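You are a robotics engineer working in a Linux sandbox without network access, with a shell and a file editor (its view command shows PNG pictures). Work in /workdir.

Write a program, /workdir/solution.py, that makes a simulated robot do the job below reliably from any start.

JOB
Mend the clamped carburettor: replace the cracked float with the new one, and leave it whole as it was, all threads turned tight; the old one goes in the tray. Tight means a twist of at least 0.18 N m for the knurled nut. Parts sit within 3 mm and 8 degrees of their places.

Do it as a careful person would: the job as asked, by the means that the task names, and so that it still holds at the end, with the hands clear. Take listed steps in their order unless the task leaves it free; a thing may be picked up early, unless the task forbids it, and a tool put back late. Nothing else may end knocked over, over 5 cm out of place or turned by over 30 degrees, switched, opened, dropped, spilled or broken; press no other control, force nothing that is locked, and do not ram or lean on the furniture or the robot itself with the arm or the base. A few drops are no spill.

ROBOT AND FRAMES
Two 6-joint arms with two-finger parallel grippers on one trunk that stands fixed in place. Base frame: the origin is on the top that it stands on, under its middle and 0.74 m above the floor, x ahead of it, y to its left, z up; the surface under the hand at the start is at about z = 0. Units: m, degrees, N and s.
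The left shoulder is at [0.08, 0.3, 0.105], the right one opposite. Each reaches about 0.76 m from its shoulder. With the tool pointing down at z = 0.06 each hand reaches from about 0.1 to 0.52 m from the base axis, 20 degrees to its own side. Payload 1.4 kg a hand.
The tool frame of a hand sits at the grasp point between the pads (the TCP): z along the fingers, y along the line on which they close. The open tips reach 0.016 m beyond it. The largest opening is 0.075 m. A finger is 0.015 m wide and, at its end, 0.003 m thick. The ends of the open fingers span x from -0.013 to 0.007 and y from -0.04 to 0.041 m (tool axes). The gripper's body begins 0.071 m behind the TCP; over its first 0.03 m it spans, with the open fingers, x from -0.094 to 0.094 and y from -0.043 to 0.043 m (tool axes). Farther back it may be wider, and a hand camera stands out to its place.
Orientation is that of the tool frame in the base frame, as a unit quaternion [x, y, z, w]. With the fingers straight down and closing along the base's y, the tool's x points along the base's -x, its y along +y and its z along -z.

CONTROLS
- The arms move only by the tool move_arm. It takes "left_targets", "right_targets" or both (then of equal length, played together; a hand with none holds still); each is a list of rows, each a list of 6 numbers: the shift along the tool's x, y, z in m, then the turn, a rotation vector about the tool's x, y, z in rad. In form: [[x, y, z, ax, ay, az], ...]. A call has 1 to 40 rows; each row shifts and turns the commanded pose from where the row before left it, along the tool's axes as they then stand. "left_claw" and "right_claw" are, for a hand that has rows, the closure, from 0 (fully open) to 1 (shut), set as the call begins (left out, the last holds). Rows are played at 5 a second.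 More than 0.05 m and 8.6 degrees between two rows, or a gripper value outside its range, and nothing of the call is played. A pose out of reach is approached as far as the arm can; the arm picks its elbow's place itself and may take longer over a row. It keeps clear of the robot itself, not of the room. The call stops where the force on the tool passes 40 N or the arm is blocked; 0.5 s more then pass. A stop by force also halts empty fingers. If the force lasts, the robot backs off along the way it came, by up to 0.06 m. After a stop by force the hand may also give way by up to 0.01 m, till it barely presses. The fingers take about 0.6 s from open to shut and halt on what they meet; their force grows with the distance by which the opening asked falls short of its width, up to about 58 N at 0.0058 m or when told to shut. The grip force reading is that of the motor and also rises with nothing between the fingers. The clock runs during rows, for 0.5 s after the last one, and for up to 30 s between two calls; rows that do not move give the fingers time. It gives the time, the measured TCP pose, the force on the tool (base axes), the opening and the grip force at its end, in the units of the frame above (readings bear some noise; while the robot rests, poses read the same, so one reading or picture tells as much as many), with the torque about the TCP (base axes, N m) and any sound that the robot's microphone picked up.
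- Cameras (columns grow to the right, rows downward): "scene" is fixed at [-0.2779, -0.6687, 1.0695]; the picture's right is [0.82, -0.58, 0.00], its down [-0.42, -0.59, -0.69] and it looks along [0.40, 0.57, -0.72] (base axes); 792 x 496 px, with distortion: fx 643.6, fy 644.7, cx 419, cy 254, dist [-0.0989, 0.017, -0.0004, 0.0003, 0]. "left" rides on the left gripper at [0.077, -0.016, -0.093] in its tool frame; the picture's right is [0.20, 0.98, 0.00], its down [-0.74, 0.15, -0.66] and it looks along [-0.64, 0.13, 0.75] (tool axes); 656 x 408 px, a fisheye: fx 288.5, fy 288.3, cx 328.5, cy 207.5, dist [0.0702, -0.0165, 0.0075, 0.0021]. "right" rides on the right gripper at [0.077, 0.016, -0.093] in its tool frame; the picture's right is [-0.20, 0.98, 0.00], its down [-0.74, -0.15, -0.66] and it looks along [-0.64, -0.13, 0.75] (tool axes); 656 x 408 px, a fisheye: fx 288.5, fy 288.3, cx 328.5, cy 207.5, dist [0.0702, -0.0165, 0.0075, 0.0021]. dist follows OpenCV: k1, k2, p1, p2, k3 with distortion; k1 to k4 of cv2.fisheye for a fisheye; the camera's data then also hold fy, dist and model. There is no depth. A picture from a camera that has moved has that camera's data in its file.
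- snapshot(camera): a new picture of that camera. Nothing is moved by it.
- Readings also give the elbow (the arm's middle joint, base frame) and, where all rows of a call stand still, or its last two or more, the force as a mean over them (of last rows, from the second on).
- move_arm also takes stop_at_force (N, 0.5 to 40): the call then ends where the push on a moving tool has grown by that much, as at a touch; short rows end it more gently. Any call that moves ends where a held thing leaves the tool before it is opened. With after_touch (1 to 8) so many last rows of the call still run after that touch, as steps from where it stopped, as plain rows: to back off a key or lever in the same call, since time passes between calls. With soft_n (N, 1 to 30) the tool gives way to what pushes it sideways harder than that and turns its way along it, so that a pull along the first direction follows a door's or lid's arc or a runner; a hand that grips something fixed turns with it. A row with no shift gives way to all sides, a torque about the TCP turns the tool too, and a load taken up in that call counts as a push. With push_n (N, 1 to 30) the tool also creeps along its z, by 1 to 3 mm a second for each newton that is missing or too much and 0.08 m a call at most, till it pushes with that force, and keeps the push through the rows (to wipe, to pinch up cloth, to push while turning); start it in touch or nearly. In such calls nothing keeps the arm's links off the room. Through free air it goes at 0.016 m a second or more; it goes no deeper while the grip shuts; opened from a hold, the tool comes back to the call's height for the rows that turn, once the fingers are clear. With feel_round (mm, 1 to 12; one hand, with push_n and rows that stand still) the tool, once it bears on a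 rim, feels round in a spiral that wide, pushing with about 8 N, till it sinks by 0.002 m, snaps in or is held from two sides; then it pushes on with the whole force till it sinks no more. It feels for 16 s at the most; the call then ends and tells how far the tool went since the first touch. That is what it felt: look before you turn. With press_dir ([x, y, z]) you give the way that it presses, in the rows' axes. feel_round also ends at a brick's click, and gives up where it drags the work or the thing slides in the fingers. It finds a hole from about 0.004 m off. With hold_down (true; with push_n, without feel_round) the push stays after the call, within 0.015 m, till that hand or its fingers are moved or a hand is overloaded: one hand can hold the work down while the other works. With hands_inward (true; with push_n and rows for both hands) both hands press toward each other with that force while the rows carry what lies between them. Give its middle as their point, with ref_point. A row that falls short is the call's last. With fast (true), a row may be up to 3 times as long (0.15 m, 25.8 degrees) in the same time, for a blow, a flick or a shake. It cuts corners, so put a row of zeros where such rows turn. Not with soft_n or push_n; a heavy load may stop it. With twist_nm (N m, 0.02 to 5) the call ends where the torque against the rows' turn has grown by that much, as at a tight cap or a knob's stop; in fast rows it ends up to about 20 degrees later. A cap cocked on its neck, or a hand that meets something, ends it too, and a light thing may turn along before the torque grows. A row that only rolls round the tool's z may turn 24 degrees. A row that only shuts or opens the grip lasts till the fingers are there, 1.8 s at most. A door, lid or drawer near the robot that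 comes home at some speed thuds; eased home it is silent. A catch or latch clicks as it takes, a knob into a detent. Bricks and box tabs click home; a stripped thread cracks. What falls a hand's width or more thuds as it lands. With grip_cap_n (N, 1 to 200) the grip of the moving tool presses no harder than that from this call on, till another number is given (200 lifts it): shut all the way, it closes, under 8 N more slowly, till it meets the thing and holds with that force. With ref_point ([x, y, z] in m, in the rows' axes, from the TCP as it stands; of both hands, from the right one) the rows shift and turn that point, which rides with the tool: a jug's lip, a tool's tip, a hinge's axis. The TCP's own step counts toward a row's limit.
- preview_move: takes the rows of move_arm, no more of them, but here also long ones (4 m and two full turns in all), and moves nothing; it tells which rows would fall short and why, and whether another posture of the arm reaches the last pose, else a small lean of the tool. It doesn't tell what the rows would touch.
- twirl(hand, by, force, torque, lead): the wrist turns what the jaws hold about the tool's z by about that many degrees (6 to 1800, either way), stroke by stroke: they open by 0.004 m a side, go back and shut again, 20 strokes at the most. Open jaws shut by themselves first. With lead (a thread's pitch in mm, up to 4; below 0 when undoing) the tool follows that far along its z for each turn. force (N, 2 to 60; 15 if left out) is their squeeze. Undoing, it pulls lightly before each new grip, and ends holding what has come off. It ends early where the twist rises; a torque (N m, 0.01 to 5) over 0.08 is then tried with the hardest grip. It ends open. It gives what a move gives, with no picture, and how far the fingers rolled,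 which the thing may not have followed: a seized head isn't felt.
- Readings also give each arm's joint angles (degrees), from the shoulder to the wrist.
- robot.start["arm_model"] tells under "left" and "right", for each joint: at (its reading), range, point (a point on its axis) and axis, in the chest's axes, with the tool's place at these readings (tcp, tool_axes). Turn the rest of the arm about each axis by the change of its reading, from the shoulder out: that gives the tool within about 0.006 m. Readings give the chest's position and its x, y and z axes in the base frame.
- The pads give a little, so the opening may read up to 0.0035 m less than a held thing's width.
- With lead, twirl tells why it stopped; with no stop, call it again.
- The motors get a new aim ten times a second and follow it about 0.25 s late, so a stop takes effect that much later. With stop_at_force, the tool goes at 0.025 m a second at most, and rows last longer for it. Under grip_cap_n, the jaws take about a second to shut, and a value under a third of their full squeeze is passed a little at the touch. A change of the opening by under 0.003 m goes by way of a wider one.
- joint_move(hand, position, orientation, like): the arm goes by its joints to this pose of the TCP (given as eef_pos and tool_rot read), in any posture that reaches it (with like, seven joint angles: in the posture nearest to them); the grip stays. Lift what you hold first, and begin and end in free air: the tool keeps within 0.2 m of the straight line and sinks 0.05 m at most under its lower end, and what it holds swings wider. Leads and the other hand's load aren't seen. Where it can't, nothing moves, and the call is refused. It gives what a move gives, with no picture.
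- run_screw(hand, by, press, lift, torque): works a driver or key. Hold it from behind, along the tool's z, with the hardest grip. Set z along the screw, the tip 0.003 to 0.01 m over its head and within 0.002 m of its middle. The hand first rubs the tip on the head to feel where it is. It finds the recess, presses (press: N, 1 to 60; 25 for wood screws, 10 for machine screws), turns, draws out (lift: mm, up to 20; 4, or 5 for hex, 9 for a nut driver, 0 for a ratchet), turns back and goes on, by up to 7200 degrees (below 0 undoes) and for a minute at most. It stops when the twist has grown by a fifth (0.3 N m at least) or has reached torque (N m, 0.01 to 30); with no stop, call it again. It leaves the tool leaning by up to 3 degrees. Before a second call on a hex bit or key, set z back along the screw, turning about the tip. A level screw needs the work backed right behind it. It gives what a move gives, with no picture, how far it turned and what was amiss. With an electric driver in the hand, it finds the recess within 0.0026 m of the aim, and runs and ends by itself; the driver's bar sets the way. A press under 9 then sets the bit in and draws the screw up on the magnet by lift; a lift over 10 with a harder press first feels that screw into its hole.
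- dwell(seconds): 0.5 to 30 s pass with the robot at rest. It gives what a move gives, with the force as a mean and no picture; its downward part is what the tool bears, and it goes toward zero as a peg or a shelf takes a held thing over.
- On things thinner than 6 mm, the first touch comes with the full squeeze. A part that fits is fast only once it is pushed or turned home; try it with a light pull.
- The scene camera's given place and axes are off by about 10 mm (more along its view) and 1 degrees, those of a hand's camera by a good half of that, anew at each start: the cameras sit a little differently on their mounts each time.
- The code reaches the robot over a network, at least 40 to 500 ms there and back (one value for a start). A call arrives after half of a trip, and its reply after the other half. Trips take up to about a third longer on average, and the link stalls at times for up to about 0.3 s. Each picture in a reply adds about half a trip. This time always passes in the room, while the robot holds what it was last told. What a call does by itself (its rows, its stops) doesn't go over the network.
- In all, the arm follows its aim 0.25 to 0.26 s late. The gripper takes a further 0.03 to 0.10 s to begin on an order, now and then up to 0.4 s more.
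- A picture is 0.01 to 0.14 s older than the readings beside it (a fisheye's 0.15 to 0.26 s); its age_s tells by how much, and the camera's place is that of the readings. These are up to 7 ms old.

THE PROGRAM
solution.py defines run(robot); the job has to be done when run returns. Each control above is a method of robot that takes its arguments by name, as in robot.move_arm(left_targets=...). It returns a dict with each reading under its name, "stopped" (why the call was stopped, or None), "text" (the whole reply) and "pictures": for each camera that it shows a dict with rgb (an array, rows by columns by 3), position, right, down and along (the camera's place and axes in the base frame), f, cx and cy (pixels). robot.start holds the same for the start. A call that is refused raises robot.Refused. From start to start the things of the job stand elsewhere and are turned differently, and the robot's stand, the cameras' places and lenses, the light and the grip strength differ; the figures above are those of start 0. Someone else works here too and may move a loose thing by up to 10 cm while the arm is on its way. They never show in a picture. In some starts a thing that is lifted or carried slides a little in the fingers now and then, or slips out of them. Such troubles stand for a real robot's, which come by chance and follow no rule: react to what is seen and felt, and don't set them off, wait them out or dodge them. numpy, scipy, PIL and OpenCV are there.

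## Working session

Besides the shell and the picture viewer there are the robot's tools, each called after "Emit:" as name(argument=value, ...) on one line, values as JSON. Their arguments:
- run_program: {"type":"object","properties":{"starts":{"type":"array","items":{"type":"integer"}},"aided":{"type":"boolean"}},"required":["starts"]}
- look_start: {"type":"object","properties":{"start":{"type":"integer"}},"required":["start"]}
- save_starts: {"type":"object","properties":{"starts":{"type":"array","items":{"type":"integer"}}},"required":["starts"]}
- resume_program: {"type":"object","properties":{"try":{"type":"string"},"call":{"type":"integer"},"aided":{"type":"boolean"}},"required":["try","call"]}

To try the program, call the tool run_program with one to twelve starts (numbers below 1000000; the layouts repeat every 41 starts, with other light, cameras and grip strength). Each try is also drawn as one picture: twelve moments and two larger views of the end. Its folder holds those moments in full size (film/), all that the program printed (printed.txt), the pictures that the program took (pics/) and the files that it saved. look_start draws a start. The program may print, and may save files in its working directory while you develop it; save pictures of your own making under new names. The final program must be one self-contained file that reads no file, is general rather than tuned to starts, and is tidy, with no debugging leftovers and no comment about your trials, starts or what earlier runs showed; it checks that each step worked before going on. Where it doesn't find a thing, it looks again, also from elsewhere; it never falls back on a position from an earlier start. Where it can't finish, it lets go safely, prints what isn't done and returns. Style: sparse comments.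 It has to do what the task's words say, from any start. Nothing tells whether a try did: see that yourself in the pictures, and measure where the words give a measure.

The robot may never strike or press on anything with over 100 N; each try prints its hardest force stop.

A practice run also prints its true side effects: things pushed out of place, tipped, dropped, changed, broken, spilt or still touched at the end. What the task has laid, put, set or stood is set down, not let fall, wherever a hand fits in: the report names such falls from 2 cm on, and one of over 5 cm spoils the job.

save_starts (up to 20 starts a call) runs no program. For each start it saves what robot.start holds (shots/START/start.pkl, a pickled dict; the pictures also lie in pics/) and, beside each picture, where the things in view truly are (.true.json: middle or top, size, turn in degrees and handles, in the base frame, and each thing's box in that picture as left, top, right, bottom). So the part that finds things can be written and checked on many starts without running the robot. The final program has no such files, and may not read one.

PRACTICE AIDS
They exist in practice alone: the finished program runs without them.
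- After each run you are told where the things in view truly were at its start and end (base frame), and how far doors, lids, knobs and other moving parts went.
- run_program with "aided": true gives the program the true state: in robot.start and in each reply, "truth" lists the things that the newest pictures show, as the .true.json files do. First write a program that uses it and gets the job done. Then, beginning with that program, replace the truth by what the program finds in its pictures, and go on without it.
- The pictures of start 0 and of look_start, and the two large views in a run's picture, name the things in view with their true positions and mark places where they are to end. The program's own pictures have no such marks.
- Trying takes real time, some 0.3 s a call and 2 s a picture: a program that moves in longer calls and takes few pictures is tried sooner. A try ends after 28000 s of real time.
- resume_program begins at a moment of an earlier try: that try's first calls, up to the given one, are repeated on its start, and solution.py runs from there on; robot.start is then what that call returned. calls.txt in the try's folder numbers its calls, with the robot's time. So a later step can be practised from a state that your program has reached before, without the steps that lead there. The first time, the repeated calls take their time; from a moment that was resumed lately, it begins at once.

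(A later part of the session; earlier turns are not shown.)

```bash
cd /workdir; cat src/a_geometry.py src/b_view.py src/c_models.py
```

```text
"""Replace the float of the clamped carburettor.

Each hand camera is calibrated against its own fingers, and the arm's joint offsets against
the carburettor. Parts are located by fitting their outlines to the pictures.
"""
from contextlib import suppress
from itertools import product

import cv2
import numpy as np
from scipy.optimize import least_squares
from scipy.spatial.transform import Rotation

MM = 0.001
DEG = np.pi / 180
UP = np.array([0.0, 0.0, 1.0])


class Setback(Exception):
    """A step went wrong, and may be tried again."""


class Blocked(Setback):
    """An arm did not get where it was sent."""


class GiveUp(Exception):
    """The job cannot be carried on."""


# ---------------------------------------------------------------- geometry

def pose(R=None, p=(0, 0, 0)):
    T = np.eye(4)
    if R is not None:
        T[:3, :3] = R
    T[:3, 3] = p
    return T


def inv(T):
    return pose(T[:3, :3].T, -T[:3, :3].T @ T[:3, 3])


def rot(v):
    return cv2.Rodrigues(np.array(v, float))[0]


def rotvec(R):
    return Rotation.from_matrix(R).as_rotvec()


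def apply(T, P):
    return np.asarray(P) @ T[:3, :3].T + T[:3, 3]


def nudge(T, x):
    return T @ pose(rot(x[3:]), x[:3])


def difference(A, B):
    D = inv(A) @ B
    return np.r_[D[:3, 3], rotvec(D[:3, :3])]


def swivel(A, B):
    return np.linalg.norm(difference(A, B)[3:])


def shifted(T, d):
    return pose(T[:3, :3], T[:3, 3] + d)


def farther(T, factor):
    return pose(T[:3, :3], T[:3, 3] * factor)


def rolled(T, turn):
    return T @ pose(rot(UP * turn))


def upright(xy, z=0.0, yaw=0.0):
    return pose(rot(UP * yaw), [xy[0], xy[1], z])


def down(xy, z, yaw, tilt=0.0):
    """Tool pose with the fingers down and the camera looking along yaw; a tilt swings the fingers that way."""
    return upright(xy, z, yaw) @ pose(rot([0, np.pi - tilt, 0]))


def backed(T, distance):
    return T @ pose(None, -UP * distance)


def pointing(yaw, lean=np.pi / 2):
    return np.array([np.cos(yaw) * np.sin(lean), np.sin(yaw) * np.sin(lean), np.cos(lean)])


def leaning(axis, yaw):
    """How far an axis leans from upright towards a heading."""
    return np.arctan2(axis @ pointing(yaw), axis[2])


def heading(T):
    return np.arctan2(-T[0, 1], T[1, 1])


def angle(a, b):
    return float(np.arccos(np.clip(np.dot(a, b), -1, 1)))


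def wrap(a):
    return (a + np.pi) % (2 * np.pi) - np.pi


def unit(v):
    return v / (np.linalg.norm(v, axis=-1, keepdims=True) + 1e-12)


def dist(a, b):
    return float(np.hypot(a[0] - b[0], a[1] - b[1]))


def line(A, B, step, turn=7 * DEG):
    v, d = rotvec(A[:3, :3].T @ B[:3, :3]), B[:3, 3] - A[:3, 3]
    n = int(max(1, np.ceil(np.linalg.norm(d) / step), np.ceil(np.linalg.norm(v) / turn)))
    return [pose(A[:3, :3] @ rot(v * k / n), A[:3, 3] + d * k / n) for k in range(1, n + 1)]


def join(poses, step):
    """Steps through some poses, without those that would stand still."""
    return [T for A, B in zip(poses, poses[1:]) if np.abs(A - B).max() > 1e-6 for T in line(A, B, step)]


def lathe(*profile):
    """Points of a solid of revolution, from (radius, height) pairs in mm."""
    a = np.linspace(0, 2 * np.pi, 72, endpoint=False)
    return np.vstack([np.c_[r * np.cos(a), r * np.sin(a), np.full(len(a), z)] for r, z in profile]) * MM


def box(length, width, bottom, top):
    return np.array([(x * length / 2, y * width / 2, z)
                     for x in (-1, 1) for y in (-1, 1) for z in (bottom, top)]) * MM


# ---------------------------------------------------------------- pictures

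def sample(image, uv):
    uv = np.asarray(uv, np.float32)
    return cv2.remap(image, uv[..., 0], uv[..., 1], cv2.INTER_LINEAR, borderMode=cv2.BORDER_REPLICATE)


class View:
    """A picture with its lens, its place (T) and a few colour channels."""

    def __init__(self, picture):
        rgb = np.asarray(picture['rgb'])[..., :3].astype(np.float32)
        self.size = np.array(rgb.shape[1::-1])
        self.f = np.array([picture['f'], picture.get('fy', picture['f'])])
        self.centre = np.array([picture['cx'], picture['cy']])
        self.k = np.array(picture.get('dist', np.zeros(5)), float)
        self.fisheye = picture.get('model') == 'fisheye'
        axes = np.array([picture['right'], picture['down'], picture['along']]).T
        self.T = pose(Rotation.from_matrix(axes).as_matrix(), picture['position'])
        self.picture, self.rgb = picture, rgb
        r, g, b = np.moveaxis(rgb, 2, 0)
        total = r + g + b + 30
        self.channels = {'colour': rgb * 0.6, 'yellow': (r + g) / 2 - b, 'red': r - g, 'light': total / 3,
                         'gold': 300 * (g - b) / total, 'scarlet': 300 * (r + b - 2 * g) / total,
                         'pale': 60 * np.log(b + 25), 'dark': -60 * np.log(np.maximum(1.3 * r - 0.3 * b, 0) + 25)}
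        self.hidden, self.plate, self.bare = np.zeros((3, *rgb.shape[:2]), np.uint8)

    def halved(self):
        view = View({**self.picture, 'rgb': cv2.pyrDown(self.rgb)})
        view.f, view.centre, view.T, view.hidden = self.f / 2, self.centre / 2, self.T, self.hidden[::2, ::2].copy()
        return view

    def project(self, P):
        P, k = np.asarray(P, float), self.k
        if self.fisheye:
            r = np.hypot(P[..., 0], P[..., 1]) + 1e-12
            t = np.minimum(np.arctan2(r, P[..., 2]), 1.6)
            u = t * t
            xy = P[..., :2] * (t * (1 + u * (k[0] + u * (k[1] + u * (k[2] + u * k[3])))) / r)[..., None]
        else:
            depth = np.maximum(P[..., 2], 1e-3)
            x, y = P[..., 0] / depth, P[..., 1] / depth
            u = np.minimum(x * x + y * y, 2.0)
            g = 1 + u * (k[0] + u * (k[1] + u * k[4]))
            xy = np.stack([x * g + 2 * k[2] * x * y + k[3] * (u + 2 * x * x),
                           y * g + k[2] * (u + 2 * y * y) + 2 * k[3] * x * y], -1)
        return np.clip(xy * self.f + self.centre, -4000, 4000)

    def pixels(self, T, P):
        return self.project(apply(T, P))

    def rays(self, uv):
        uv = np.asarray(uv, float).reshape(-1, 1, 2)
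        K = np.array([[self.f[0], 0, self.centre[0]], [0, self.f[1], self.centre[1]], [0, 0, 1]])
        undistort = cv2.fisheye.undistortPoints if self.fisheye else cv2.undistortPoints
        xy = undistort(uv, K, self.k).reshape(-1, 2)
        return unit(np.c_[xy, np.ones(len(xy))])

    def shows(self, uv, mask=None):
        mask = self.hidden if mask is None else mask
        ij = np.round(uv).astype(int)
        inside = ((ij > 3) & (ij < self.size - 4)).all(-1)
        if self.fisheye:
            inside &= np.linalg.norm((uv - self.centre) / self.f, axis=-1) < 1.15
        ij = np.clip(ij, 0, self.size - 1)
        return inside & (mask[ij[..., 1], ij[..., 0]] == 0)

    def points(self, mask):
        uv = np.argwhere(mask)[:, ::-1]
        return uv[self.shows(uv)]

    def level(self, channel, uv, percent=50):
        return np.percentile(self.channels[channel][uv[:, 1], uv[:, 0]], percent)

    def share(self, mask, uv):
        return mask[uv[:, 1], uv[:, 0]].mean()

    def mark_plate(self, T):
        """Mark where the clamp's plate is, and where it is bare: its hue is even, and that of brass differs a little."""
        self.cover(self.plate, T, box(150, 130, 0, 30), 0)
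        r, g, b = np.moveaxis(cv2.GaussianBlur(self.rgb, (0, 0), 1), 2, 0)
        self.channels['hue'] = np.arctan2(3 ** 0.5 * (g - b), 2 * r - g - b)
        yellow = self.points(self.plate & (self.channels['gold'] > 30))
        if len(yellow):
            self.bare = self.plate & (np.abs(self.channels['hue'] - self.level('hue', yellow)) < 1.5 * DEG)

    def corners(self, T, solid):
        C = apply(T, solid)
        flat = C[:, :2] / np.maximum(C[:, 2:], 5 * MM)
        return solid[cv2.convexHull((flat * 1000).astype(np.float32), returnPoints=False)[:, 0]]

    def trace(self, T, corners, step=2.5, closed=True):
        """Evenly spaced points along a polyline, with their normals in the picture."""
        if closed:
            corners = np.vstack([corners, corners[:1]])
        s = np.r_[0, np.cumsum(np.linalg.norm(np.diff(self.pixels(T, corners), axis=0), axis=1))]
        u = np.arange(min(step, s[-1]) / 2, s[-1] + 1e-9, step)
        before, P, after = (np.stack([np.interp(u + o, s, c) for c in corners.T], 1) for o in (-1, 0, 1))
        t = unit(self.pixels(T, after) - self.pixels(T, before))
        return P, np.c_[t[:, 1], -t[:, 0]]

    def outline(self, T, solid, step=2.5):
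        return self.trace(T, self.corners(T, solid), step)

    def cover(self, mask, T, solid, grow=2):
        polygon = [np.round(self.pixels(T, self.outline(T, solid, 4)[0])).astype(np.int32)]
        cv2.fillPoly(mask, polygon, 1)
        if grow:
            cv2.polylines(mask, polygon, True, 1, 2 * grow)
        return mask

    def edges(self, channel, uv, normal, reach):
        """Offset and strength of the best edge along each normal; one-valued channels must fall outward."""
        d = np.arange(-reach - 2, reach + 2.01, 0.5)
        across = normal[:, ::-1] * [1, -1]
        along = uv[:, None] + normal[:, None] * d[:, None]
        profile = sum(sample(self.channels[channel], along + across[:, None] * o) for o in (-1, 0, 1)) / 3
        g, d = profile[:, :-3] - profile[:, 3:], (d[:-3] + d[3:]) / 2
        g = np.linalg.norm(g, axis=2) if g.ndim == 3 else np.maximum(g, 0)
        peak = (g[:, 1:-1] >= g[:, :-2]) & (g[:, 1:-1] > g[:, 2:])
        score = np.sqrt(g[:, 1:-1]) * peak * np.exp(-0.5 * (d[1:-1] / (0.9 * reach)) ** 2)
        rows, i = np.arange(len(uv)), score.argmax(1) + 1
        left, mid, right = g[rows, i - 1], g[rows, i], g[rows, i + 1]
        offset = d[i] + 0.25 * (left - right) / np.minimum(left - 2 * mid + right, -1e-6)
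        found = score.max(1) > 0
        return np.where(found, offset, 0), np.where(found, mid, 0)

    def contrast(self, channel, inside, outside):
        key = channel + ' blurred'
        if key not in self.channels:
            self.channels[key] = cv2.GaussianBlur(self.channels[channel], (0, 0), 1.0)
        g = sample(self.channels[key], inside) - sample(self.channels[key], outside)
        return np.linalg.norm(g, axis=2) if g.ndim == 3 else g

    def agreement(self, uv, normal):
        """How well the picture's edges, of whatever contrast, run across these normals; from -1 to 1."""
        if 'slant' not in self.channels:
            smooth = cv2.GaussianBlur(self.rgb, (0, 0), 0.8)
            g = cv2.Sobel(smooth, -1, 1, 0) + 1j * cv2.Sobel(smooth, -1, 0, 1)
            slant = (g * g).sum(2) / ((np.abs(g) ** 2).sum(2) + 40 ** 2)
            self.channels['slant'] = cv2.GaussianBlur(np.dstack([slant.real, slant.imag]).astype(np.float32), (0, 0), 1.2)
        x, y = normal.T
        return (sample(self.channels['slant'], uv) * np.c_[x * x - y * y, 2 * x * y]).sum(-1)

    def roughness(self, uv):
        return self.contrast('colour', uv - 2 * np.eye(2)[:, None], uv + 2 * np.eye(2)[:, None]).max(0)


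class Fit:
    """Pose (T, in the camera's frame) at which a model's edges lie on those of a picture."""

    def __init__(self, view, model, guess, spread, search=0, reaches=(6, 4, 3, 2, 2)):
        self.view, self.model, self.T = view, model, guess
        self.support, self.shares, self.count, self.contrast = 0.0, [], 0, 0.0
        prior = 1 / np.asarray(spread) ** 2
        if search:
            self.slide(search)
        for reach in reaches:
            edges = self.visible()
            if sum(len(e[0]) for e in edges) < 12:
                return
            self.refine(edges, guess, prior, reach)

    def visible(self):
        edges = []
        for P, normal, channel, mask in self.model(self.view, self.T):
            keep = self.view.shows(self.view.pixels(self.T, P), mask)
            edges.append((P[keep], normal[keep], channel))
        return edges

    def slide(self, radius):
        steps = np.arange(-radius, radius + 0.1, 1.5)
        shifts = np.stack(np.meshgrid(steps, steps), -1).reshape(-1, 1, 2)
        edges = [(self.view.pixels(self.T, P), n, c) for P, n, c in self.visible() if len(P)]
        if not edges:
            return
        score = sum(np.clip(self.view.contrast(c, uv + shifts - 1.5 * n, uv + shifts + 1.5 * n), 0, 20).sum(1)
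                    for uv, n, c in edges)
        score *= 1 - 0.15 * (shifts[:, 0] ** 2).sum(1) / radius ** 2
        uv = np.vstack([e[0] for e in edges])
        self.contrast = score.max() / max(len(uv), 25)
        before, after = self.view.rays([uv.mean(0), uv.mean(0) + shifts[score.argmax(), 0]])
        self.T = pose(rot(np.cross(before, after))) @ self.T

    def refine(self, edges, guess, prior, reach):
        view = self.view
        found = [view.edges(c, view.pixels(self.T, P), n, reach) for P, n, c in edges if len(P)]
        offset, strength = (np.concatenate(a) for a in zip(*found))
        P, normal = np.vstack([e[0] for e in edges]), np.vstack([e[1] for e in edges])
        target = view.pixels(self.T, P) + normal * offset[:, None]

        def miss(T):
            return ((view.pixels(T, P) - target) * normal).sum(1)

        for _ in range(3):
            r = miss(self.T)
            J = np.array([miss(nudge(self.T, e * 1e-5)) - r for e in np.eye(6)]) / 1e-5
            weight = np.clip(strength / 12, 0, 1) / (1 + (r / (0.25 * reach)) ** 2)
            pull = J * weight @ r + prior * difference(guess, self.T)
            self.T = nudge(self.T, -np.linalg.solve(J * weight @ J.T + np.diag(prior), pull))
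        hit = (np.abs(miss(self.T)) < 0.8) & (strength > 4)
        groups = np.split(hit, np.cumsum([len(e[0]) for e in edges])[:-1])
        self.shares = [g.mean() if len(g) else 0.0 for g in groups]
        self.support, self.count = hit.mean(), len(hit)


def best(fits):
    return max(fits, key=lambda fit: fit.support)


# ---------------------------------------------------------------- shapes

# A finger's silhouette in mm: along the tool's x, outward from the pad, along the tool's z.
FINGER_BACK = np.array([(6.8, 1.8, 14), (6.7, 2.7, 10), (6.9, 4.3, 0), (7, 5.3, -6), (7.2, 6.2, -12),
                        (7.6, 10.8, -24), (8, 16.3, -38), (7.1, 22.8, -52)]) * MM
FINGER_PAD = np.array([(-49.5, 0.6, -42), (-41.8, 0.8, -29), (-31.7, 0.3, -17), (-23.6, -0.1, -7),
                       (-17.5, -0.4, 1), (-11.3, -0.4, 8), (-7.3, -0.3, 13)]) * MM
FINGER_TIP = np.array([(5.8, 0.4, 16), (5.8, 2, 16)]) * MM
FINGER_ROOT = np.array([(8, 26, -70), (8, 0, -70), (-75, 0, -70), (-75, 20, -70)]) * MM
RAIL = np.array([(0.8, -25, -69.4), (0.8, -7, -69.4)]) * MM
TIP = 0.016
TIP_CORNERS = np.array([(-7, 0, 15), (7, 0, 16)]) * MM
OPEN = 0.075


def finger(points, side, width):
    return points * [1, side, 1] + [0, side * width / 2, 0]


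def gripper_model(width, far):
    """Edges of both fingers; far is the side (+1 or -1 along y) of the one farther from the camera."""
    def model(view, T):
        lines = [(finger(FINGER_BACK, s, width), s, 3) for s in (-1, 1)]
        lines += [(finger(FINGER_TIP, s, width), s, 0.6) for s in (-1, 1)]
        lines += [(finger(FINGER_PAD, s, width), s, 3) for s in (-1, 1) if s == far or width > 0.06]
        if width > 0.07:
            lines.append((finger(RAIL, far, 0), far, 5))
        return [(*view.trace(T, P[::s], step, closed=False), 'dark', None) for P, s, step in lines]
    return model


def cover_fingers(view, T, width):
    solid = np.vstack([FINGER_BACK, FINGER_BACK * [1, 0, 1], FINGER_PAD, FINGER_TIP, FINGER_ROOT])
    for side in (-1, 1):
        for piece in (solid[:, 2] > -0.013, solid[:, 2] < -0.005):
            view.cover(view.hidden, T, finger(solid[piece], side, width))
    view.cover(view.hidden, T, box(16, 130, -100, -63))
```

```bash
cd /workdir; cat src/d_search.py
```

```text
# ---------------------------------------------------------------- searching

def frame(length, width, height, margin):
    """Pairs of points just inside and just outside a level rectangle (mm)."""
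    t = np.linspace(-0.8, 0.8, 6)
    sides = [(np.c_[t, np.full(6, s)], (0, s)) for s in (-1, 1)] + [(np.c_[np.full(6, s), t], (s, 0)) for s in (-1, 1)]
    return [np.vstack([np.c_[p * [length / 2, width / 2] + np.multiply(n, way * margin), np.full(6, height)]
                       for p, n in sides]) * MM for way in (-1, 1)]


def ring(radius, near, far, margin):
    """Such pairs round a drum that is seen from +x, with the heights of its near and far outline."""
    a = np.linspace(0, 2 * np.pi, 14, endpoint=False)
    z = far + (near - far) * np.clip(0.5 + 2 * np.cos(a), 0, 1)
    return [np.c_[r * np.cos(a), r * np.sin(a), z] * MM for r in (radius - margin, radius + margin)]


def grid(centre, half, step):
    x, y = (c + np.arange(-h, h + 1e-9, step) for c, h in zip(centre, np.broadcast_to(half, 2)))
    return np.stack(np.meshgrid(x, y), -1).reshape(-1, 2)


def likeness(view, pattern, xy, yaw, floor):
    """How well a pattern of contrasts shows at each of many places on a floor, from -1 to 1."""
    if yaw is None:
        yaw = np.arctan2(*(view.T[:2, 3] - xy).T[::-1])
    turn = np.exp(1j * np.broadcast_to(yaw, len(xy)))[:, None]
    score = 0
    for channel, full, weight, pair in pattern:
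        pixels = []
        for P in pair:
            flat = (P[:, 0] + 1j * P[:, 1]) * turn + (xy[:, :1] + 1j * xy[:, 1:])
            z = np.broadcast_to(P[:, 2] + floor, flat.shape)
            pixels.append(view.pixels(inv(view.T), np.dstack([flat.real, flat.imag, z])))
        seen = view.shows(pixels[0]) & view.shows(pixels[1])
        score += weight * (np.clip(view.contrast(channel, *pixels) / full, -1, 1) * seen).mean(1)
    return score


def sweep(view, pattern, places, yaws=(None,), count=3, floor=0.0):
    """The best few (score, pose) of a pattern among the places."""
    chunks = np.array_split(places, 1 + len(places) // 4000)
    score = np.array([np.concatenate([likeness(view, pattern, xy, yaw, floor) for xy in chunks]) for yaw in yaws])
    top, which, found = score.max(0), score.argmax(0), []
    for _ in range(count):
        i = top.argmax()
        found.append((top[i], upright(places[i], floor, yaws[which[i]] or 0)))
        top[np.linalg.norm(places - places[i], axis=1) < 0.025] = -1
    return found


def distinct(found, least, apart):
    """Of some (score, place), those with more than some score that have no better one close by."""
    kept = []
    for score, place in sorted(found, key=lambda f: -f[0]):
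        if score > least and all(dist(place, other) > apart for _, other in kept):
            kept.append((score, place))
    return kept


def likeliest(found, least):
    """The places of the best two among some (score, pose)."""
    return [xy for _, xy in distinct([(score, T[:2, 3]) for score, T in found], least, 0.05)[:2]]


def on_leaflet(pair, x, y):
    return [apply(pose(rot([60 * DEG, 0, 0]), UP * 8 * MM), P + [x * MM, y * MM, 0]) for P in pair]


LEAFLET = np.array([(x, y, z) for x in (-210, 210) for y, z in ((-3, 0), (145, 265), (190, 0))]) * MM
LEAFLET_PATTERN = [('pale', 25, 0.5, on_leaflet(frame(420, 290, 0, 9), 0, 145)),
                   ('gold', 60, 0.25, on_leaflet(frame(122, 98, 0, 8), 135, 59)),
                   ('pale', 60, 0.25, on_leaflet(frame(122, 98, 0, 8), 135, 59)[::-1])]
PLATE_PATTERN = [('gold', 30, 1, frame(120, 100, 5, 9))]
TRAY_PATTERN = [('scarlet', 40, 1, frame(110, 90, 12, 12))]
BENCH = (0.24, 0.0), (0.22, 0.46)
TRAY = np.vstack([box(110, 80, 0, 24), box(100, 90, 0, 24), box(107, 87, 0, 24)])
TRAY_FLOOR = 0.004
PLATE_TOP = 0.01
GASKET = 0.066
STUD_TOP = 0.106
BODY = np.vstack([lathe((29, 58), (29, 68)), box(44, 80, 20, 52)])


def tray_model(view, T):
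    return [(*view.outline(T, TRAY), 'red', None)]


# Ways in which the top of a fallen part may point.
SIDEWAYS = [pointing(yaw) for yaw in np.arange(0, 360, 30) * DEG]
ANY_WAY = [UP, -UP] + [pointing(yaw, lean * DEG) for lean in (16, 34, 90, 146, 164) for yaw in np.arange(0, 360, 45) * DEG]
LOOSE = [8 * MM] * 3 + [8 * DEG] * 2 + [1e-4]


def endwise(seen):
    """Whether a part at this pose in the tool frame has its ends to the pads."""
    return abs(seen[1, 2]) > 0.7


class Part:
    """A round loose part; its frame stands at the middle of its underside."""

    def __init__(self, name, profile, holes, rims, pattern, finish, seat, play, bar=0.53):
        self.name, self.pattern, self.finish, self.bar = name, pattern, finish, bar
        self.solid = lathe(*profile)
        self.radius, self.height = self.solid[:, [0, 2]].max(0)
        self.opening = min(2 * self.radius + 0.028, OPEN)
        self.holes = [lathe(hole) for hole in holes]
        self.rims = [(lathe((r, z)), least, most) for r, z, least, most in rims]
        self.blind = len(holes) == 1
        self.reversible = not self.blind and holes[0][0] == holes[1][0]
        self.seat, self.play = seat * MM, play * MM
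        self.place, self.lift = None, 0.0
        self.fallen, self.duds, self.leniency = False, [], 0.0

    def lose(self, near):
        self.place, self.fallen = np.array(near[:2]), True

    def centre(self, T):
        return apply(T, UP * self.height / 2)

    def footing(self, T):
        return apply(T, self.solid)[:, 2].min()

    def girth(self, seen):
        """The part's width between the pads, at a pose in the tool frame."""
        return self.height if endwise(seen) else 2 * self.radius

    def posed(self, centre, axis):
        R = rot(UP * np.arctan2(axis[1], axis[0])) @ rot([0, angle(axis, UP), 0])
        return pose(R, centre - axis * self.height / 2)

    def silhouette(self, view, T):
        return [(*view.outline(T, self.solid, 2), 'colour', None)]

    def model(self, view, T):
        facing = unit(inv(T)[:3, 3] - UP * self.height / 2)[2]
        holes = [hole for hole in self.holes if facing * np.sign(hole[0, 2] - self.height / 2) > 0.3]
        return self.silhouette(view, T) + [(*view.outline(T, hole, 1.5), 'colour', None) for hole in holes]

    def features(self, view, T):
        """The model with the rims of the part's ends, which stand out more from the bench than its sides do."""
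        facing = unit(inv(T)[:3, 3] - UP * self.height / 2)[2]
        return self.model(view, T) + [(*view.outline(T, rim, 1.5), 'colour', None)
                                      for rim, least, most in self.rims if least <= facing <= most]

    def merit(self, fit):
        """How well a fit's edges show, less what speaks against it in the colour, grain and shine of what it outlines."""
        view, (*tints, grain, shine) = fit.view, self.finish
        area = view.cover(np.zeros_like(view.hidden), fit.T, self.solid, 0)
        inner, near, far = (morph(area, np.ones((n, n), np.uint8))
                            for morph, n in ((cv2.erode, 5), (cv2.dilate, 5), (cv2.dilate, 13)))
        inside, around = view.points(inner), view.points(far > near)
        edges = [(view.pixels(fit.T, P)[None], normal) for P, normal, _ in fit.visible() if len(P)]
        if min(len(inside), len(around)) < 20 or fit.count < 25 or not edges:
            return 0.0
        agreement = [view.agreement(*edge).mean() for edge in edges]
        shown = 0.35 * (fit.support + np.mean(agreement)) + 0.15 * (fit.shares[0] + agreement[0])
        tint = np.abs(np.subtract([view.level(channel, inside) for channel in ('gold', 'scarlet')], tints))
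        dull, bright = view.level('light', inside, (10, 90)) + 5
        plate, bare = view.share(view.plate, around), view.share(view.bare, inside)
        faults = [*(tint - [7, 20]) / 60, (np.percentile(view.roughness(inside), 40) - grain) / 30,
                  0.7 * (shine - np.log(bright / dull)), bare - 0.55,
                  (view.level('gold', around) - 30) / 100 * (tints[0] > 35) * (1 - plate),
                  0.25 * (1 - fit.count / sum(len(edge[0]) for edge in fit.model(view, fit.T)))]
        dbg('merit', shown, np.array(faults))
        return shown - np.maximum(faults, 0).sum() + 0.07 * plate * (view.share(view.bare, around) > 0.25)

    def candidates(self, view, places):
        """Likely (score, centre) of the part standing at some places."""
        return [(score, self.centre(T)) for score, T in sweep(view, self.pattern, places, count=4) if score > 0.4]

    def strays(self, view, places, stride):
        """Likely (score, centre) of the fallen part, from how its edges and colour show round some places."""
        tints = cv2.blur(np.dstack([view.channels['gold'], view.channels['scarlet'], view.bare]), (5, 5))
        window = np.pad(grid((0, 0), stride / 2, stride / 16), ((0, 0), (0, 1)))[:, None]
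        world, found = inv(view.T), []
        for place in places:
            for axis in [UP, -UP] + SIDEWAYS:
                centre = place + UP * (self.height / 2 if axis[2] ** 2 > 0.5 else self.radius)
                T = world @ self.posed(centre, axis)
                P, normal = (np.vstack(a)[::2] for a in list(zip(*self.features(view, T)))[:2])
                middles = view.pixels(world, centre + window)
                spokes = view.pixels(T, P) - view.pixels(world, centre)
                seen = view.shows(middles + spokes)
                score = (view.agreement(middles + spokes, normal) * seen).sum(1) / np.maximum(seen.sum(1), 0.8 * len(P))
                marks = sample(tints, middles + spokes[::4] * 0.67)
                score -= np.maximum(np.abs(np.median(marks[..., :2], 1) - self.finish[:2]) - [10, 20], 0).sum(1) / 100
                score -= np.maximum(marks[..., 2].mean(1) - 0.6, 0)
                found.append((score.max(), centre + window[score.argmax(), 0]))
        return distinct(found, 0.25, 0.025)[:4]

    def fit(self, view, centre, axis, *options):
        standing, lying = [0.02, 0.02, 0.006, 0.7 * DEG, 0.7 * DEG], [0.006, 0.02, 0.02, 10 * DEG, 1.5 * DEG]
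        spread = (standing if abs(axis[2]) > 0.5 else lying) + [1e-4]
        return Fit(view, self.features, inv(view.T) @ self.posed(centre, axis), spread, *options)

    def fits(self, view, centre, level):
        """Fits of the part round a likely centre: upright, or also upside down and on its side once it has fallen."""
        ray = centre - view.T[:3, 3]
        ray /= ray[2]
        standing, lying = (centre + ray * (level + z - centre[2]) for z in (self.height / 2, self.radius))
        starts = [(standing, UP)]
        if self.fallen:
            sides = sorted(SIDEWAYS, key=lambda axis: -self.fit(view, lying, axis, 9, ()).contrast)
            starts += [(standing, -UP)] + [(lying, axis) for axis in sides[:12 if level else 4]]
        for start, axis in starts:
            yield best(self.fit(view, start + ray * z * MM, axis, 7 if self.fallen else 4) for z in (0, 6, -6, 12, -12))

    def loose_fits(self, view, centres):
        """Fits of the part leaning any way, round some likely centres."""
        rough = [Fit(view, self.features, inv(view.T) @ self.posed(centre, axis), LOOSE, 12, (4,))
                 for centre in centres for axis in ANY_WAY]
        for start in sorted(rough, key=lambda fit: -fit.support)[:8]:
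            yield best(Fit(view, self.features, farther(start.T, factor), LOOSE, 3) for factor in (0.94, 1, 1.06))

    def top(self, view, T):
        """Which way the top of a fitted part points; only its dark hole tells the ends of a blind nut apart."""
        axis, centre = T[:3, 2], self.centre(T)
        facing = axis @ unit(view.T[:3, 3] - centre)
        if self.blind and abs(facing) > 0.3:
            face = inv(view.T) @ self.posed(centre, axis * np.sign(facing)) @ pose(None, UP * self.height)
            shifts = np.pad(grid((0, 0), 2 * MM, 0.5 * MM), ((0, 0), (0, 1)))[:, None]
            core, lip, rim = (np.log(1 + sample(view.channels['light'], view.pixels(face, lathe((r, 0)) + shifts)))
                              for r in (3.7, 5.4, 7.1))
            step = np.median(lip - core - np.maximum(rim - lip, 0), axis=1).max()
            dbg('hole', step, abs(facing))
            return axis * np.sign(facing) * (-1 if step > (0.22 if abs(axis[2]) > 0.5 else 0.05) else 1)
        if self.blind or self.reversible:
            return axis * np.sign(axis[2] or 1)
        return axis


def make_parts():
    knob = (10.1, 0), (12.55, 2.5), (12.55, 14.5), (12.3, 14.9)
    bell = (25.9, 0), (25.9, 1), (25, 29), (23.5, 32.5), (20, 34)
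    drum = (17.5, 0), (19.3, 0.7), (20, 2.5), (20.5, 11), (20, 19.5), (19.3, 21.3), (17.5, 22)
    bore = (7, 0.7), (7, 21.3)
    nut = Part('nut', knob, [(4.75, 0)], [(12.55, 1.8, -1, -0.3), (12.5, 14.9, 0.3, 1)],
               [('gold', 30, 1, ring(12.5, 1, 14, 3))], finish=(60, -35, 40, 0.5), seat=100, play=0.03)
    cup = Part('cup', bell, [(23.8, 0), (5.2, 34)], [(26.1, 0, -1, -0.3), (5.2, 32.5, -1, -0.8), (23.8, 32.5, 0.3, 1)],
               [('pale', 30, 0.6, ring(24, 30, 33, 5)), ('pale', 40, 0.4, ring(6, 34, 34, 4)[::-1])],
               finish=(6, -2, 20, 0.5), seat=66, play=0.1)
    old = Part('cracked float', drum, bore, [],
               [('dark', 12, 0.4, ring(20, 1, 20, 4)), ('light', 25, 0.6, ring(8, 22, 22, 5)[::-1])],
               finish=(26, -6, 8, 0), seat=66, play=0.4, bar=0.43)
    new = Part('new float', drum, bore, [], [('gold', 30, 1, ring(20, 1, 20, 4))],
               finish=(61, -32, 35, 0.5), seat=66, play=0.4)
    return nut, cup, old, new


def carburettor_model(mounted):
    """Edges of the carburettor with these parts on it (float, cup, nut), from the top down."""
    stud = (4.7, 104.7), (3.4, 106)
    raised = [part.solid + UP * (part.seat + part.lift) for part in mounted]
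    gasket = lathe((26.3, 66)), 'red'
    layers = [lambda: [(lathe((5.6, 66), (5.6, 94), *stud), 'yellow'), gasket],
              lambda: [(lathe((5.6, 88), (5.6, 94), *stud), 'colour'), (raised[0], None), gasket],
              lambda: [(lathe((4.7, 100), *stud), 'yellow'), (raised[1], 'colour')],
              lambda: [(raised[2], 'yellow'), (raised[1], 'colour')]][len(mounted)]()
    layers += [(BODY, None), (box(120, 100, 0, 8), 'yellow')]

    def model(view, T):
        mask, edges = view.hidden.copy(), []
        for solid, channel in layers:
            if channel:
                edges.append((*view.outline(T, solid, 2), channel, mask.copy()))
            view.cover(mask, T, solid)
        return edges
    return model
```

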